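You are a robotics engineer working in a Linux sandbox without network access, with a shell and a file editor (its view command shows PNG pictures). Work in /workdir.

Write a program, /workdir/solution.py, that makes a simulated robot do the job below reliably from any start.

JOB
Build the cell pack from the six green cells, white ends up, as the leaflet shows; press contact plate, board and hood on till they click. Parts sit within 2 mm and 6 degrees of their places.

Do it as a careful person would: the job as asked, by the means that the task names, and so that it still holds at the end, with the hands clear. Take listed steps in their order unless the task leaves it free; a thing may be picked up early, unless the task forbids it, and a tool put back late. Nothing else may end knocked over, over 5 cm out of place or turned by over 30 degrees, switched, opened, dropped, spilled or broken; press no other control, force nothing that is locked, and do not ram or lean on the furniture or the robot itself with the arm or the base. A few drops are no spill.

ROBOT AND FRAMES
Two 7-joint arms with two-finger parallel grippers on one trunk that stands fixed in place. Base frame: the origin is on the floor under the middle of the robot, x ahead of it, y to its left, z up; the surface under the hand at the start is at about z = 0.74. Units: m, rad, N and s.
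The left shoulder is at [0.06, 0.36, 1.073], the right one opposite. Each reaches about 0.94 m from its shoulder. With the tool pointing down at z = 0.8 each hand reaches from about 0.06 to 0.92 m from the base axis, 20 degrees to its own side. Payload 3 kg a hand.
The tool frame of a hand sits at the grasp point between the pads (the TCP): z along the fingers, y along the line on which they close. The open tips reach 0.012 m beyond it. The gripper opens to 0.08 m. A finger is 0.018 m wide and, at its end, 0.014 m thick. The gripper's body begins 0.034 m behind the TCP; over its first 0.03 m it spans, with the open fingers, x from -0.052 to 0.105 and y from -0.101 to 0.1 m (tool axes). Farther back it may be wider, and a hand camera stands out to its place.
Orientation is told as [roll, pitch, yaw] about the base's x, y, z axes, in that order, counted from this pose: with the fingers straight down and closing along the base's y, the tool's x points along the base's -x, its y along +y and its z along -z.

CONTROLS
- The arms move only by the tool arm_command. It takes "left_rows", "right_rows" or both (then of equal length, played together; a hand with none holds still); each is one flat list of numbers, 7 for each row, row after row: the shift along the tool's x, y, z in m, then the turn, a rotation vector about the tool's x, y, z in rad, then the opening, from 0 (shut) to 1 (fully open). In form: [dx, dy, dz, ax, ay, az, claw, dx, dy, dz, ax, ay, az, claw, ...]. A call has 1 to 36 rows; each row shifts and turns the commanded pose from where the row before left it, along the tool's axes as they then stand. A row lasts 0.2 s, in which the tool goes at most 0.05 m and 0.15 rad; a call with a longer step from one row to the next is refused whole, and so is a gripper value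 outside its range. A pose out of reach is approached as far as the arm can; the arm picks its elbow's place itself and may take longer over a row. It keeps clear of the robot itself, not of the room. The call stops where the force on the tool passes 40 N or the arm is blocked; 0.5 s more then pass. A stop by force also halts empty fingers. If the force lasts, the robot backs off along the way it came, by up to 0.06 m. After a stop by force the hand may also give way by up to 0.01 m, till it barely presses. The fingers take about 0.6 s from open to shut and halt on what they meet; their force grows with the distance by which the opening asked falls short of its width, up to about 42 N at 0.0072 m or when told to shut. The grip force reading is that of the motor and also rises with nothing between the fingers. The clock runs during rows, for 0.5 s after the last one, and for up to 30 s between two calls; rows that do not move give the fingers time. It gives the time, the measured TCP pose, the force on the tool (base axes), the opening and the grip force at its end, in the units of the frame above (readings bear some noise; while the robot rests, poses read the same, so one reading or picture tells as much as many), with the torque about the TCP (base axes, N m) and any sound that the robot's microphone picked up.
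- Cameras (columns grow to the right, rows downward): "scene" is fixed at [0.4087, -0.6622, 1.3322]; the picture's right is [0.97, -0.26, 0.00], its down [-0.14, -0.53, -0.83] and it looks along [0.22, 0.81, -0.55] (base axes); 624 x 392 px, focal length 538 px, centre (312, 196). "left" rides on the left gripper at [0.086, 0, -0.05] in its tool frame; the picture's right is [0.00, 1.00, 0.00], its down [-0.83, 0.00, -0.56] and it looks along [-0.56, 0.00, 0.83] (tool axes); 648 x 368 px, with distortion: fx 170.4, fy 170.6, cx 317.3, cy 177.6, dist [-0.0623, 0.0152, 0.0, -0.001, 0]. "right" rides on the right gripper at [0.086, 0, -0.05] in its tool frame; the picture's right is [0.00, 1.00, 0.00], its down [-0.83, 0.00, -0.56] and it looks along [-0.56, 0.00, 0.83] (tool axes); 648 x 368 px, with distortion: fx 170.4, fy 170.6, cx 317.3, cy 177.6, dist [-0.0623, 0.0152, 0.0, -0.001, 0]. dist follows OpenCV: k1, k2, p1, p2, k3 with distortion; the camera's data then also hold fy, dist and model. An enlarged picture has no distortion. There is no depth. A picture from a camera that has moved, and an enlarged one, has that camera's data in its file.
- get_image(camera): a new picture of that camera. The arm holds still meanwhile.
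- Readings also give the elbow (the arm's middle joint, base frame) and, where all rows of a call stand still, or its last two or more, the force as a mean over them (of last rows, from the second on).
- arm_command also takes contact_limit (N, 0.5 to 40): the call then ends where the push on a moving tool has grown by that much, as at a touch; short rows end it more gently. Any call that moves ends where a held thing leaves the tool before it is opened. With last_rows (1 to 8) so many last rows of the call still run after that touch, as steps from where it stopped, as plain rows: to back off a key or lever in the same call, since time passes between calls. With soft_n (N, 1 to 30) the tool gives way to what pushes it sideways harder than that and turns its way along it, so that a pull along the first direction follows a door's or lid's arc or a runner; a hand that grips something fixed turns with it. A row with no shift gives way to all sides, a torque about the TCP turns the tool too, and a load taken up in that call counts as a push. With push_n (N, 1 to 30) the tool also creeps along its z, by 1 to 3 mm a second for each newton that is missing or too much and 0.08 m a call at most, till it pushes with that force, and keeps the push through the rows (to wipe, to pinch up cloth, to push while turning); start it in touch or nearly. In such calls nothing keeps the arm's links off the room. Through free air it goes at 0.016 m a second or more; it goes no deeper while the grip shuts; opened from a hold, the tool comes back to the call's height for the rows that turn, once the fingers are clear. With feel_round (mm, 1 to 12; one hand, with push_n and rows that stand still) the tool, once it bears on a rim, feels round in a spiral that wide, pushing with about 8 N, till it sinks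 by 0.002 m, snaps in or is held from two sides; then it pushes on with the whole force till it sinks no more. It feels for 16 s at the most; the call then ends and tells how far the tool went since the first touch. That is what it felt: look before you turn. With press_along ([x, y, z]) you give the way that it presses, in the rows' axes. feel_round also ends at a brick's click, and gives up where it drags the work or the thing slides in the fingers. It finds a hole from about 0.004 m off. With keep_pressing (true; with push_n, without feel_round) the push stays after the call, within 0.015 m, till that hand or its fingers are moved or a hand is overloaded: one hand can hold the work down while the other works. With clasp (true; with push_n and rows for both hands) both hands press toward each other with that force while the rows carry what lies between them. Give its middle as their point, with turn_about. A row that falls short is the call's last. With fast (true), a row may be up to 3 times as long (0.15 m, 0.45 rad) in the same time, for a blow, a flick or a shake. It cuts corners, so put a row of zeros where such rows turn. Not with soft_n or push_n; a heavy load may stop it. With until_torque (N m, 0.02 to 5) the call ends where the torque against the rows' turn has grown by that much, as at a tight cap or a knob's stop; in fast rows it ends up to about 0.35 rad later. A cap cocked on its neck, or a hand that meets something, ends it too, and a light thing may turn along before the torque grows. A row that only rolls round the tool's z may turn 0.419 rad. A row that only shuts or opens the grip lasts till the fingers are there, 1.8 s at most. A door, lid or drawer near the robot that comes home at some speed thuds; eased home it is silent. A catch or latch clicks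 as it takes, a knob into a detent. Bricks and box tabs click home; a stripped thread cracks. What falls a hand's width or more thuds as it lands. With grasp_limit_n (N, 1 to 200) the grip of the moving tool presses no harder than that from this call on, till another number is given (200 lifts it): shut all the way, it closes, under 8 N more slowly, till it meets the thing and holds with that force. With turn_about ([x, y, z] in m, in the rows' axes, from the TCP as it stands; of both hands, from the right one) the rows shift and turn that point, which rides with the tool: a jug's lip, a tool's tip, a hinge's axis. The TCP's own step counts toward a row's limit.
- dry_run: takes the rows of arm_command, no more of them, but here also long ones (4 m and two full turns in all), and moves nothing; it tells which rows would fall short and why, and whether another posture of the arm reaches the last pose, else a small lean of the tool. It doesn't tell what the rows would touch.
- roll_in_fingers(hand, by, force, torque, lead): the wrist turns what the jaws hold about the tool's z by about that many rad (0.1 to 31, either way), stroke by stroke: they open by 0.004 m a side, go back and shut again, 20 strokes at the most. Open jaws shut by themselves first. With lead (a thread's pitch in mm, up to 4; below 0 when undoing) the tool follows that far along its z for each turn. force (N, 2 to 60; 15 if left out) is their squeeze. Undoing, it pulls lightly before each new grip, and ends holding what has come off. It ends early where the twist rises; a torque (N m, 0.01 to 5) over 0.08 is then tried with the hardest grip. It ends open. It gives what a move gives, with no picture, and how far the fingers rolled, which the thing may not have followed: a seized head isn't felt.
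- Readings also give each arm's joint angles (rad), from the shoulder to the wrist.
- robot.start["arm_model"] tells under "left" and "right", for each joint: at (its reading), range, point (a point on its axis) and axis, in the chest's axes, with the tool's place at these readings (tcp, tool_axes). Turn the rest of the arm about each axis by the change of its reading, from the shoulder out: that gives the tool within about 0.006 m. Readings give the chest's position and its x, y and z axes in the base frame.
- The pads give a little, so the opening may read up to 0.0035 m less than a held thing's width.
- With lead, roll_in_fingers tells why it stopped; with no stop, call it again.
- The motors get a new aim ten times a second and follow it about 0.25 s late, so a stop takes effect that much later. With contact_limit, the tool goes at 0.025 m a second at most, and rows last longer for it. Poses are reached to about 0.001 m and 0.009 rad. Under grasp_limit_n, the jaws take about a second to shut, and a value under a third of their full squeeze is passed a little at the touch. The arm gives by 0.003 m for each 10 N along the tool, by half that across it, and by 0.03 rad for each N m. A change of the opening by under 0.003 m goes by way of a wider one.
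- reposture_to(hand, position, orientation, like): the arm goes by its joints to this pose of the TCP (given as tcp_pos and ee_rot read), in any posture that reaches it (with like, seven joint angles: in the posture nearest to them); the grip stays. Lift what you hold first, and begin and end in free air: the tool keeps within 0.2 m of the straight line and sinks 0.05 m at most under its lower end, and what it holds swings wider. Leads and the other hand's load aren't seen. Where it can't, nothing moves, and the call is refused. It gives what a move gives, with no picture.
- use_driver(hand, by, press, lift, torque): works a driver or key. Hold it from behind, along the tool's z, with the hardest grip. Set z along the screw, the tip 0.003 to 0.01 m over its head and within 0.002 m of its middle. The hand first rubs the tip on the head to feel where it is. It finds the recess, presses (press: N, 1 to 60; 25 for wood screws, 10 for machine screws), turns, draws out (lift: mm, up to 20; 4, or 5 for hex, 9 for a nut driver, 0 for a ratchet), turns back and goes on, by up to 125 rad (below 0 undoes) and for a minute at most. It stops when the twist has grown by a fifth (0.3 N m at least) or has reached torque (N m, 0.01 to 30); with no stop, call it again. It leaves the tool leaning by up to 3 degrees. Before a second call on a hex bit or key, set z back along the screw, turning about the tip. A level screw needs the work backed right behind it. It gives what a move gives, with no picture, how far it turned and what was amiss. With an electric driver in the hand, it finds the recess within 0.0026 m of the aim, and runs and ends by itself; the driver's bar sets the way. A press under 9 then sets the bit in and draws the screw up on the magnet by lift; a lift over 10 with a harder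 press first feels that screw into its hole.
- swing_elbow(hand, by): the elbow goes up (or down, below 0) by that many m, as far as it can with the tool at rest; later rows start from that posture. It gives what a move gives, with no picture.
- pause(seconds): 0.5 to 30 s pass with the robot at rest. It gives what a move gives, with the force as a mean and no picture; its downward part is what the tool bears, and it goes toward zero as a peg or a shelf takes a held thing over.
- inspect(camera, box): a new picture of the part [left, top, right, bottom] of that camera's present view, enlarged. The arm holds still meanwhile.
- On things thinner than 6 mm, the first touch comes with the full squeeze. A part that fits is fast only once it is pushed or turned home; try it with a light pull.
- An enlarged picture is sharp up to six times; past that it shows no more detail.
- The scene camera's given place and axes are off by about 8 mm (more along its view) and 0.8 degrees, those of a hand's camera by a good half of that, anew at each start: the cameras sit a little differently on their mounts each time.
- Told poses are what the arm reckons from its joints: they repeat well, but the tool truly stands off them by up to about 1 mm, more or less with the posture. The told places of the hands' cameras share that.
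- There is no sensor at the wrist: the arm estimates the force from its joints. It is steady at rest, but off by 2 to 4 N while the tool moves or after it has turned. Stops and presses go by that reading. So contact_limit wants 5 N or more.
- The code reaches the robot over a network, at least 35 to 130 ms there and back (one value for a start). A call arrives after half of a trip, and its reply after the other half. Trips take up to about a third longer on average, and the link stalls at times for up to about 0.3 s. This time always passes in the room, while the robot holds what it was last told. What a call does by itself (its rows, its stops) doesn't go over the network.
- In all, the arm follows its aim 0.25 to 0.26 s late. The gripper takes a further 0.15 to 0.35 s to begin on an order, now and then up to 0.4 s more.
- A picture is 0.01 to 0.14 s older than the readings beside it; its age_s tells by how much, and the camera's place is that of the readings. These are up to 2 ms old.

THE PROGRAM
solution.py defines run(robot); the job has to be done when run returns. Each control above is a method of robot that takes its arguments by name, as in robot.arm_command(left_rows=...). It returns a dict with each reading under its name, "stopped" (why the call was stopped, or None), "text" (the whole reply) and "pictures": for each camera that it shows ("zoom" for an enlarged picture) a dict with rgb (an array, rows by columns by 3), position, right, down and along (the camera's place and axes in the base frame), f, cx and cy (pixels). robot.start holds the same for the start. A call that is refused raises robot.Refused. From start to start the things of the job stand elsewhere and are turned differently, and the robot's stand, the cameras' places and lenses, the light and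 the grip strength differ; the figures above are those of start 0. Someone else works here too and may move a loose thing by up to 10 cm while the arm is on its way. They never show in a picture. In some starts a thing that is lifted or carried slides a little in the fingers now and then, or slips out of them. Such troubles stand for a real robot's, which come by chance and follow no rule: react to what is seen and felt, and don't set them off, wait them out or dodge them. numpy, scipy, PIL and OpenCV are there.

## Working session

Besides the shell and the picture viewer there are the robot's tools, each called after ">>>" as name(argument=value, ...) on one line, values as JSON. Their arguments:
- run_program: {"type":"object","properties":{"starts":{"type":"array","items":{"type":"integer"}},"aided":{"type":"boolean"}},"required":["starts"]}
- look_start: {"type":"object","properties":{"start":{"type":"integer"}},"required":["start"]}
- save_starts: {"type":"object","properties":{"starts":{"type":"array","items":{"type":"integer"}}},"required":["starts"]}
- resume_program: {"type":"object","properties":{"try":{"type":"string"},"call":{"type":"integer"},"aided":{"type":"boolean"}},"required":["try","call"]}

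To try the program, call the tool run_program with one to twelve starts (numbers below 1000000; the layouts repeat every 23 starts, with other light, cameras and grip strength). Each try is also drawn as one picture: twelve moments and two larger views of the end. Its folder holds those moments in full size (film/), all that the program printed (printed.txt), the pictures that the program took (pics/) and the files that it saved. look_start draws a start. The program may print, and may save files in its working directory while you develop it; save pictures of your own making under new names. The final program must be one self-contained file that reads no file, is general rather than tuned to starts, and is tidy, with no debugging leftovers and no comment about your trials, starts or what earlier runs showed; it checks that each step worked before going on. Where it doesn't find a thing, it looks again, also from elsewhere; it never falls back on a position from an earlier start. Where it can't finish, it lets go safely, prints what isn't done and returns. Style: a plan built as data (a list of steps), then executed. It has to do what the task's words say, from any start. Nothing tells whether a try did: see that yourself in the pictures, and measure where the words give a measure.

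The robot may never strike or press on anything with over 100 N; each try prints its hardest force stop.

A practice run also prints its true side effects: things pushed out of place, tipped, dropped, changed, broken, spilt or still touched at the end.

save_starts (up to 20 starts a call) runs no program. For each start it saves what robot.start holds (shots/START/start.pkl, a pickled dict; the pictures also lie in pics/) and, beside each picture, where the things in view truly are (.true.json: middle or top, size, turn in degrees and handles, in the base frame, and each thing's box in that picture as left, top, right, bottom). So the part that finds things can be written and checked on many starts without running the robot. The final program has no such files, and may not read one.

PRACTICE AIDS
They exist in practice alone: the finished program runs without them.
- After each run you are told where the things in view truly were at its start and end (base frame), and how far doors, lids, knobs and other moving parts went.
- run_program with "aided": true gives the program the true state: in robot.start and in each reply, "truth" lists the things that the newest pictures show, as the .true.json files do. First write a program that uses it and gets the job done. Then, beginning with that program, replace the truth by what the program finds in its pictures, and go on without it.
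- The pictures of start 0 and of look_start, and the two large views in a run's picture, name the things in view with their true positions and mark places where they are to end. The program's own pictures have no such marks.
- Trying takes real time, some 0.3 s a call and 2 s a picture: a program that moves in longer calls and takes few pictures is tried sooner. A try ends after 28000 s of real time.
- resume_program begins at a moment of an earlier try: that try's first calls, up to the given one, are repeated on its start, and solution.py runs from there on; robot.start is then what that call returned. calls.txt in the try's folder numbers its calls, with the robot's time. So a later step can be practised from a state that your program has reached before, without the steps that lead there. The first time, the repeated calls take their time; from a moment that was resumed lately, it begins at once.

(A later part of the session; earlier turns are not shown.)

```bash
cd /workdir && cat src/80_build.py dev/spy.py dev/e7.py dev/exp.sh dev/ed.py dev/lib.py dev/show.py
```

```text
# ---------------------------------------------------------------- building the pack

@dataclass(eq=False, frozen=True)
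class Step:
    """The seat is the part's place in the tray's frame, the entry how far over it the part meets the pack (mm)."""
    title: str
    action: str
    shape: Shape = None
    seat: tuple = (0, 0, 0)
    entry: float = 0

    @property
    def pose(self):
        return pose(np.multiply(self.seat, MM))


PLATE_SEAT = 63.0
PLAN = [
    Step("find the parts", "survey"),
    Step("stand the tray where both hands reach it", "stand_tray", TRAY),
    *(Step(f"put cell {3 * row + place + 1} into the tray", "put_in", CELL,
           ((place - 1) * PITCH, (0.5 - row) * PITCH, 6.0), 18) for row in range(2) for place in range(3)),
    Step("press the contact plate on", "press_on", PLATE, (0, 0, PLATE_SEAT), 9),
    Step("press the board on", "press_on", BOARD, (0, 0, PLATE_SEAT + 10), 3),
    Step("press the hood on", "press_on", HOOD, (0, 0, 5.7), 70),
]


class Builder(Carrier):
    """Does the steps of the plan."""

    def __init__(self, robot):
        super().__init__(robot)
        self.done = []
        self.sized_by = None

    def stand_tray(self, step):
        for _ in range(4):
            tray = self.bench.pack
            goals = [(goal, cost + 0.6 * abs(goal[0, 0])) for goal, cost in self.standing_goals(tray, 0.48 * X, 3.0)
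                     if all(np.linalg.norm((goal[:3, 3] - arm.shoulder)[:2]) < 0.72 for arm in self.arms)]
            move = self.plan(tray, goals)
            if move:
                self.shift(move)
                tray.pose = max(turned(tray.pose, ACROSS), key=lambda way: way[0, 1])
                self.size_up(move.arm)
                return
            self.make_handy(tray)
        raise Trouble("the tray can't be brought to the middle")

    def size_up(self, arm, *beside):
        """Measures the pack's place as this arm reckons it. Gives the views."""
        pack = self.bench.pack
        others = [*self.bench.but(pack), *beside]
        arm.opening = FULL_OPENING
        views = self.view_round(arm, Thing(HOOD, shifted(pack.pose, 4 * MM * Z)))
        where = fit(pack.shape, views, pack.pose, LEVEL + [0, 0, 2 * MM, 0, 0, 0], others, reaches=(4, 3, *NEAR))
        score = agreement(pack.shape, views, where, others)
        log('size',ps(where),'d',((where-pack.pose)[:3,3]*1000).round(2),round(score,2))
        if score < 0.45:
            raise Trouble("the pack is not where it was")
        pack.pose, self.sized_by = where, arm
        return views

    def seats(self, step):
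        """The poses in the room in which the part sits right."""
        return turned(self.bench.pack.pose @ step.pose, ALL_ROUND if step.shape.is_round else ACROSS)

    def over_pack(self, seat):
        pack = self.bench.pack
        return at_height(seat, pack.pose[2, 3] + pack.shape.height + CARRY_GAP)

    def fetch(self, step):
        """Takes up a part for this step, in a grasp with which it can be seated."""
        for _ in range(5):
            self.bench.one(step.shape)
            parts = sorted(self.bench.all(step.shape), key=lambda part: apart(part.pose, self.bench.pack.pose))
            if step.shape in (PLATE, BOARD) or tilt_of(parts[0].pose) > 0.01:
                self.examine(parts[0])
            goals = [(self.over_pack(seat), 0) for seat in self.seats(step)]
            for part in parts:
                burdens = self.burdens(part)
                move = None if burdens else self.plan(part, goals, seating=True)
                if move:
                    if self.sized_by is not move.arm:
                        self.size_up(move.arm)
                    self.pick(move)
                    return move
            self.make_handy((self.burdens(parts[0]) or parts)[0])
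        raise Trouble(f"the {step.shape.name} can't be taken up upright")

    def burdens(self, part):
        """The loose parts that lie on this one."""
        above = np.vstack([part.cloud + rise * Z for rise in np.arange(2, 22, 1.5) * MM])
        return [other for other in self.bench.but(part) if other.shape in PARTS and other.middle[2] > part.middle[2]
                and apart(other.pose, part.pose) < 0.1 and other.distance(above) < 0]

    def seating_hand(self, step):
        """The hand's pose with the held part on its seat."""
        move = self.held
        yaw = yaw_of(move.arm.aim @ move.in_hand)
        seat = min(self.seats(step), key=lambda seat: abs(wrap(yaw_of(seat) - yaw)))
        return move.hand(pose(seat[:3, 3], turn(yaw * Z)) if step.shape.is_round else seat)

    def lower(self, step, short, snug):
        """Lowers the held part till it is that short of its seat, or stops within snug of that."""
        move = self.held
        arm, pack = move.arm, self.bench.pack
        hand = move.hand(move.goal)
        aside = 0 if step.shape.is_round else 1.6 * np.abs(apply(move.in_hand, step.shape.corners)[:, 0]).max()
        viewpoint = shifted(hand, -aside * hand[:3, 0])
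        self.carry(viewpoint)
        for _ in range(3):
            self.sight_held()
            self.sight(arm, pack)
            hand = self.seating_hand(step)
            end = shifted(hand, short(hand) * Z)
            arm.go(at_height(hand, arm.aim[2, 3]), step=0.02)
            offset = arm.settle(shifted(hand, (step.entry + 4) * MM * Z), move.in_hand[:3, 3])
            self.check_hold()
            arm.move(*[shifted(end, offset)] * 2, step=0.003, contact_limit=6)
            self.check_hold()
            log('DOWN',((arm.pose-end)[:3,3]*1000).round(2),'short %.1f'%(short(hand)*1000))
            if arm.pose[2, 3] - end[2, 3] < snug:
                return hand
            arm.go(at_height(arm.aim, viewpoint[2, 3]), viewpoint, viewpoint, step=0.02)
            self.check_hold()
        raise Trouble(f"the {step.shape.name} doesn't go into its place")

    def confirm(self, arm, step, part):
        """Checks by sight that the part sits on its seat, and counts it to the pack."""
        pack = self.bench.pack
        part.pose = pack.pose @ step.pose
        views = self.size_up(arm)
        where = fit(step.shape, views, pack.pose @ step.pose, FREE * [1, 1, 1, 0.05, 0.05, 1], self.bench.but(part) if step.shape is CELL else ())
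        log('REL',step.shape.name,ps(inverse(pack.pose)@where),round(agreement(step.shape,views,where,self.bench.but(part) if step.shape is CELL else ()),2))
        self.bench.join(part, step.pose)

    def put_in(self, step):
        """The fingers don't fit between the cells, so a cell slides down the last of its pocket by itself."""
        move = self.fetch(step)
        pack = self.bench.pack
        top = pack.pose[2, 3] + pack.shape.height + 1 * MM
        self.lower(step, lambda hand: max(0, top - apply(hand, corners_of(finger_solids(18)))[:, 2].min()), 1.2 * MM)
        self.let_go()
        self.confirm(move.arm, step, move.thing)

    def press_on(self, step):
        move = self.fetch(step)
        arm = move.arm
        clicks = arm.clicks
        hand = self.lower(step, lambda hand: -2 * MM, 8 * MM)
        for force in (10, 20, 28):
            arm.move(*[arm.aim] * 8, push_n=force)
            log('PUSH',force,((arm.pose-hand)[:3,3]*1000).round(2),arm.clicks-clicks)
            if arm.clicks > clicks:
                break
        arm.move(*[arm.aim] * 5, push_n=2)
        log('EASE',((arm.pose-hand)[:3,3]*1000).round(2))
        self.let_go(8 * MM)
        self.confirm(arm, step, move.thing)


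# ---- development hooks
import pickle, time
np.set_printoptions(precision=4,suppress=True,linewidth=200)
def ps(p): return '[%.1f %.1f %.1f] yaw %.1f tilt %.1f'%(*(p[:3,3]*1000),np.degrees(yaw_of(p)),np.degrees(tilt_of(p)))
LOG=open('log.txt','w')
def log(*a): print(*a,file=LOG,flush=True)
class Spy:
    def __init__(s,r): s.r=r; s.start=r.start; s.Refused=r.Refused; s.n=0; s.truth=None
    def __getattr__(s,name):
        def call(**kw):
            s.n+=1; rep=getattr(s.r,name)(**kw); s.truth=rep.get('truth')
            if name=='arm_command':
                h='left' if 'left_rows' in kw else 'right'
                extra=[l for l in rep['text'].split('\n') if not l.startswith(('left_','right_','chest','time','left joints','right joints','stops so far'))]
                log('  #%d %.1f %s n%d'%(s.n,rep['time'],h[0],len(kw[h+'_rows'])//7),np.round(np.array(rep[h+'_tcp_pos'])*1000,1),rep[h+'_ee_rot'],'E',np.round(np.array(rep[h+'_elbow'])*1000).astype(int),'F',rep[h+'_force'],'w',rep[h+'_gripper_width'],rep[h+'_grip_force'],{k:v for k,v in kw.items() if 'rows' not in k} or '',' | '.join(e.split('; the commanded')[0].replace('the force on the tool changed by as much as was asked','touch') for e in extra))
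            elif name=='reposture_to': log('  #%d %.1f repost'%(s.n,rep['time']),kw['hand'],rep[kw['hand']+'_joint angles'],np.round(kw['like'],2),rep['stopped'])
            return rep
        return call
_look=Arm.look
def _spy_look(self,*a,**k):
    v=_look(self,*a,**k); v.n=self.robot.n
    pickle.dump(dict(png=cv2.imencode('.png',v.rgb.astype(np.uint8))[1],f=v.f,cx=v.centre[0],cy=v.centre[1],hand=v.hand,camera=v.camera,width=self.width,side=self.side,truth=self.robot.truth),open('v%04d.pkl'%v.n,'wb'))
    log('  #%d look f=%d'%(v.n,v.f))
    return v
Arm.look=_spy_look
def ms(m): return str(((m[:3,3]-CAMERA_MOUNT[:3,3])*1000).round(2))+str((turn_vector(m[:3,:3]@CAMERA_MOUNT[:3,:3].T)*1000).round(1))
SH={'cell tray':TRAY,'green cell':CELL,'contact plate':PLATE,'usb board':BOARD,'case hood':HOOD,'cell stand':STAND,'dead cell':DEAD_CELL,'board rest':REST,'leaflet':LEAFLET}
def run(robot):
    robot=Spy(robot)
    J=Builder(robot)
    try:
        for step in PLAN:
            log('STEP',step.title);getattr(J,step.action)(*([step] if step.shape else []))
    except Trouble as e: log('TROUBLE',e)
#!/bin/bash
cd /workdir; cat src/[0-9]*.py dev/spy.py dev/$1 > solution.py
def sub(f,a,b):
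    import glob
    f=glob.glob('/workdir/src/%s*'%f)[0];s=open(f).read();assert s.count(a)==1,(f,a,s.count(a));open(f,'w').write(s.replace(a,b))
def span(f,a,b,new):
    import glob
    f=glob.glob('/workdir/src/%s*'%f)[0];s=open(f).read();i=s.index(a);j=s.index(b,i) if b else len(s);open(f,'w').write(s[:i]+new+s[j:])
import glob,pickle,sys,time
for f in sorted(glob.glob('/workdir/src/[0-9]*.py')): exec(compile(open(f).read(),f,'exec'))
np.set_printoptions(precision=4,suppress=True,linewidth=200)
def draw(view,items,others=(),g=0.6,slack=0.5*MM):
    im=np.clip(255*(view.rgb[...,::-1]/max(np.percentile(view.rgb,99),60))**g,0,255).astype(np.uint8).copy()
    for shape,where in items:
        idx,pts,px,n=view.edges(shape,where,others); _,s=support(shape,view,where,others,slack)
        for p,ok in zip(px,s): cv2.circle(im,tuple(int(v*8) for v in p),7,(0,255,255) if ok>0.5 else (0,0,255),-1,cv2.LINE_AA,3)
    return im[::-1,::-1] if view.hand is not None else im
def sheet(ims,cols=3,sc=1,name='/workdir/dev/v.png'):
    ims=[cv2.resize(np.ascontiguousarray(i),None,fx=sc,fy=sc,interpolation=cv2.INTER_AREA) for i in ims]
    h=max(i.shape[0] for i in ims);w=max(i.shape[1] for i in ims)
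    W=np.zeros((h*((len(ims)+cols-1)//cols),w*cols,3),np.uint8)
    for k,i in enumerate(ims): W[k//cols*h:k//cols*h+i.shape[0],k%cols*w:k%cols*w+i.shape[1]]=i
    cv2.imwrite(name,W)
def ps(p): return '[%.1f %.1f %.1f] yaw %.1f tilt %.1f'%(*(p[:3,3]*1000),np.degrees(yaw_of(p)),np.degrees(tilt_of(p)))
def ms(m): d=inverse(CAMERA_MOUNT)@m; return str(((m[:3,3]-CAMERA_MOUNT[:3,3])*1000).round(2))+str((turn_vector(m[:3,:3]@CAMERA_MOUNT[:3,:3].T)*1000).round(1))
def rundir(r): a=str(r).split('_'); return glob.glob('/workdir/runs/%03d_start%s'%(int(a[0]),a[1] if len(a)>1 else '*'))[0]
def loadview(r,n):
    d=pickle.load(open(rundir(r)+'/v%04d.pkl'%int(n),'rb'));d['rgb']=cv2.imdecode(d['png'],1)
    v=View(d,d['camera'],d['hand'],d['width']);v.n=int(n);v.truth=d['truth'];v.side=d['side'];return v
def viewnums(r): return sorted(int(f[-8:-4]) for f in glob.glob(rundir(r)+'/v[0-9]*.pkl'))
def label(im,t): im=np.ascontiguousarray(im);cv2.putText(im,str(t),(3,16),0,0.55,(0,255,255),1);return im
# show.py run cols scale n n n ...
exec(open('/workdir/dev/lib.py').read())
r=sys.argv[1]; ns=sys.argv[4:] or viewnums(r)
sheet([label(draw(loadview(r,n),[]),n) for n in ns],int(sys.argv[2]),float(sys.argv[3]))
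```

View /workdir/start0/pics/000_scene.png

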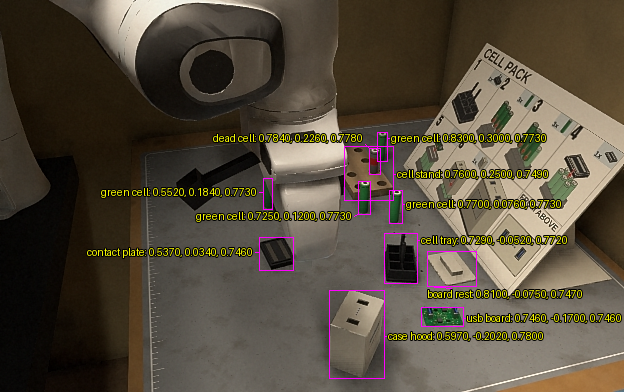

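```bash
cd /workdir && ls runs | tail -20; ls runs/015_start0 | head -8; grep -v '^  #\|^found' runs/015_start0/log.txt | cut -c1-190; du -sh runs; df -h . | tail -1
```

```text
007_start2
008_start2
009_start1
009_start11
009_start13
009_start14
009_start3
009_start5
009_start7
009_start8
010_start13
010_start7
011_start11
011_start19
011_start3
011_start7
012_start13
013_start13
014_start0
015_start0
calls.txt
film
film.png
log.txt
pics
printed.txt
solution.py
v0003.pkl
STEP find the parts
cal left cell 6 [-2.47  2.76  3.5 ][10.  -0.3  3.8] [551.8 183.8 740.0] yaw -1.3 tilt 0.0 worst 0.17
cal right hood 6 [-10.1    0.08   4.86][-9.7 -3.6 -0.2] [596.8 -202.3 740.0] yaw 50.5 tilt 0.0 worst 0.15
STEP stand the tray where both hands reach it
plan tray left 36 27.8 from [728.3 -51.7 788.0] yaw -19.2 tilt 0.0 to [439.2 -40.1 788.0] yaw -0.0 tilt 0.0 cost 0.19 gap 30.0
sight tray [728.7 -52.1 740.0] yaw 70.5 tilt 0.0 d [ 0.4  -0.35] -0.25 1.0
held tray [-0.4 0.1 -47.7] yaw 89.9 tilt 0.2 -> [0.2 0.4 -47.7] yaw 90.2 tilt 0.3 0.68
size [437.3 -40.1 740.3] yaw -90.2 tilt 0.0 d [-0.86 -0.06  0.34] 0.94
STEP put cell 1 into the tray
plan cell left 53.7 18.2 from [619.4 85.7 805.7] yaw 0.0 tilt 0.0 to [448.1 -18.8 881.3] yaw -0.2 tilt 0.0 cost 0.00 gap 25.9
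sight cell [619.9 86.1 740.0] yaw 0.0 tilt 0.0 d [0.46 0.49] 0.00 0.96
held cell [0.1 0.1 -65.6] yaw 0.1 tilt 0.1 -> [0.1 -0.4 -65.2] yaw 0.1 tilt 0.4 0.76
sight tray [437.9 -40.1 740.3] yaw -90.3 tilt 0.0 d [0.55 0.04] -0.07 0.99
DOWN [-0.55 -0.26 -0.11] short 5.3
size [437.7 -40.3 740.0] yaw -90.1 tilt 0.0 d [-0.15 -0.24 -0.33] 0.94
REL cell [-20.7 11.0 5.8] yaw 0.1 tilt 0.5 0.99
STEP put cell 2 into the tray
plan cell left 53.7 18.2 from [551.4 183.3 805.7] yaw 0.0 tilt 0.0 to [448.4 -40.4 888.4] yaw -0.1 tilt 0.0 cost 0.00 gap 30.0
sight cell [551.6 184.0 740.0] yaw 0.0 tilt 0.0 d [0.19 0.74] 0.00 0.97
held cell [0.5 -0.0 -65.6] yaw 0.3 tilt 0.1 -> [-0.1 -0.9 -64.4] yaw 0.2 tilt 1.8 0.66
sight pack [437.9 -40.4 740.0] yaw -90.2 tilt 0.0 d [ 0.17 -0.06] -0.00 0.86
DOWN [-0.11 -0.29 -0.07] short 13.8
size [438.1 -41.1 740.0] yaw -90.1 tilt 0.0 d [ 0.18 -0.71 -0.02] 0.96
REL cell [0.2 11.2 5.9] yaw 0.0 tilt 0.5 0.98
STEP put cell 3 into the tray
plan cell left 53.7 18.2 from [607.0 150.4 805.7] yaw 0.0 tilt 0.0 to [448.7 -62.5 888.4] yaw -0.1 tilt 0.0 cost 0.00 gap 30.0
sight cell [607.7 151.1 740.0] yaw 0.0 tilt 0.0 d [0.65 0.66] 0.00 0.98
held cell [-0.0 -0.1 -66.2] yaw 0.1 tilt 0.2 -> [-0.2 -0.2 -65.9] yaw 0.1 tilt 0.4 0.71
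sight pack [438.0 -41.0 740.0] yaw -90.0 tilt 0.0 d [-0.04  0.13] 0.05 0.91
DOWN [-0.34  0.85  0.61] short 11.9
size [437.8 -40.7 740.4] yaw -90.1 tilt 0.0 d [-0.27  0.26  0.42] 0.95
REL cell [21.1 11.1 6.0] yaw -0.1 tilt 0.4 0.98
STEP put cell 4 into the tray
plan cell left 53.7 18.2 from [723.8 120.1 805.7] yaw 0.0 tilt 0.0 to [427.1 -19.3 888.8] yaw -0.1 tilt 0.0 cost 0.00 gap 26.7
sight cell [724.6 120.4 740.0] yaw 0.0 tilt 0.0 d [0.86 0.29] 0.00 0.95
held cell [0.5 0.0 -65.5] yaw 0.1 tilt 0.1 -> [1.0 -0.0 -65.7] yaw 0.1 tilt 0.3 0.65
sight pack [438.1 -40.7 740.4] yaw -90.1 tilt 0.0 d [0.31 0.03] -0.00 0.93
DOWN [0.39 0.17 0.49] short 12.1
size [437.8 -40.9 740.1] yaw -90.1 tilt 0.0 d [-0.32 -0.2  -0.3 ] 0.96
REL cell [-21.2 -10.3 5.9] yaw 0.0 tilt 0.4 0.89
STEP put cell 5 into the tray
plan cell left 53.7 18.2 from [768.6 76.1 805.7] yaw 0.0 tilt 0.0 to [427.1 -40.9 888.5] yaw -0.1 tilt 0.0 cost 0.07 gap 30.0
sight cell [769.4 76.4 740.0] yaw 0.0 tilt 0.0 d [0.84 0.38] 0.00 0.95
held cell [-0.4 -0.1 -65.4] yaw 0.1 tilt 0.1 -> [0.4 -0.1 -65.5] yaw 0.1 tilt 0.3 0.67
sight pack [438.3 -40.9 740.1] yaw -90.1 tilt 0.0 d [ 0.54 -0.07] 0.01 0.86
DOWN [-0.27  0.06  0.27] short 12.3
size [437.8 -40.7 740.1] yaw -90.1 tilt 0.0 d [-0.49  0.21 -0.03] 0.96
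REL cell [0.1 -9.9 6.1] yaw 0.2 tilt 0.7 0.96
STEP put cell 6 into the tray
plan cell left 53.7 18.2 from [829.1 299.8 805.7] yaw 0.0 tilt 0.0 to [427.1 -62.1 888.5] yaw -0.1 tilt 0.0 cost 0.10 gap 28.9
sight cell [829.8 300.7 740.0] yaw 0.0 tilt 0.0 d [0.66 0.89] 0.00 0.94
held cell [0.7 0.1 -66.1] yaw 0.2 tilt 0.2 -> [1.2 -0.3 -65.8] yaw 0.2 tilt 0.4 0.68
sight pack [437.7 -41.1 740.1] yaw -90.1 tilt 0.0 d [-0.07 -0.42] 0.08 0.86
DOWN [0.43 0.44 0.33] short 12.1
size [437.7 -41.0 740.0] yaw -90.2 tilt 0.0 d [-0.05  0.13 -0.04] 0.96
REL cell [21.4 -10.5 6.1] yaw -0.0 tilt 0.2 0.96
STEP press the contact plate on
examine contact plate [536.5 33.5 740.0] yaw 96.6 tilt 0.0 -> [537.4 33.8 740.0] yaw 96.3 tilt 0.0 0.97
plan contact plate left 1.5 45.2 from [537.4 33.8 753.5] yaw -83.7 tilt 0.0 to [437.7 -41.0 836.2] yaw -90.2 tilt 0.0 cost 0.16 gap 10.8
sight contact plate [537.4 33.7 740.0] yaw 96.3 tilt 0.0 d [-0.06 -0.17] 0.02 0.96
held contact plate [-0.1 0.0 -13.6] yaw -179.8 tilt 0.3 -> [-0.0 0.2 -13.4] yaw -179.9 tilt 0.5 0.97
sight pack [437.9 -41.2 740.0] yaw -90.1 tilt 0.0 d [ 0.21 -0.14] 0.09 0.82
DOWN [-0.16 -0.01  2.65] short -2.0
PUSH 10 [-0.16 -0.21  0.55] 1
EASE [-0.46  0.19  0.65]
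size [437.3 -40.5 740.8] yaw -89.9 tilt 0.0 d [-0.56  0.67  0.73] 0.9
REL contact plate [0.2 -0.1 62.9] yaw -0.6 tilt 0.2 0.93
STEP press the board on
examine board [746.5 -170.3 740.0] yaw 167.5 tilt 0.0 -> [746.0 -170.9 740.0] yaw 167.4 tilt 0.0 1.0
plan board right 3.5 45 from [746.0 -170.9 755.5] yaw 77.4 tilt 0.0 to [437.3 -40.5 843.6] yaw 0.1 tilt 0.0 cost 0.12 gap 12.3
size [437.1 -41.2 740.5] yaw -90.1 tilt 0.0 d [-0.21 -0.69 -0.33] 0.99
sight board [745.8 -171.1 740.0] yaw 167.4 tilt 0.0 d [-0.18 -0.27] 0.03 0.97
held board [0.0 0.0 -15.1] yaw 90.3 tilt 0.2 -> [-0.2 -0.0 -15.0] yaw 90.3 tilt 0.7 0.58
sight pack [437.3 -41.5 740.5] yaw -90.0 tilt 0.0 d [ 0.13 -0.27] 0.14 0.99
DOWN [0.11 0.49 2.3 ] short -2.0
PUSH 10 [0.31 0.79 0.2 ] 1
EASE [0.41 0.79 0.3 ]
size [437.3 -40.6 740.2] yaw -90.0 tilt 0.0 d [ 0.09  0.82 -0.24] 0.97
REL board [0.1 -0.2 73.5] yaw 0.0 tilt 0.7 0.98
STEP press the hood on
plan hood right 58 49.9 from [597.1 -201.7 810.0] yaw 50.0 tilt 0.0 to [437.3 -40.6 908.0] yaw 90.0 tilt 0.0 cost 0.07 gap 30.0
sight hood [596.8 -202.0 740.0] yaw 50.4 tilt 0.0 d [-0.3  -0.33] 0.42 1.0
held hood [0.5 0.0 -70.6] yaw -0.0 tilt 0.1 -> [0.5 -0.2 -70.5] yaw 0.3 tilt 0.1 0.94
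sight pack [437.4 -40.5 740.2] yaw -90.2 tilt 0.0 d [0.07 0.16] -0.21 1.0
DOWN [ 0.32 -0.06  2.12] short -2.0
PUSH 10 [0.62 0.24 0.12] 1
EASE [0.62 0.04 0.22]
size [438.3 -40.1 740.5] yaw -90.0 tilt 0.0 d [0.84 0.4  0.26] 1.0
REL hood [0.1 -0.5 5.7] yaw -0.5 tilt 0.2 0.99
535M	runs
/dev/vda        252G  2.0G   80G   3% /
```

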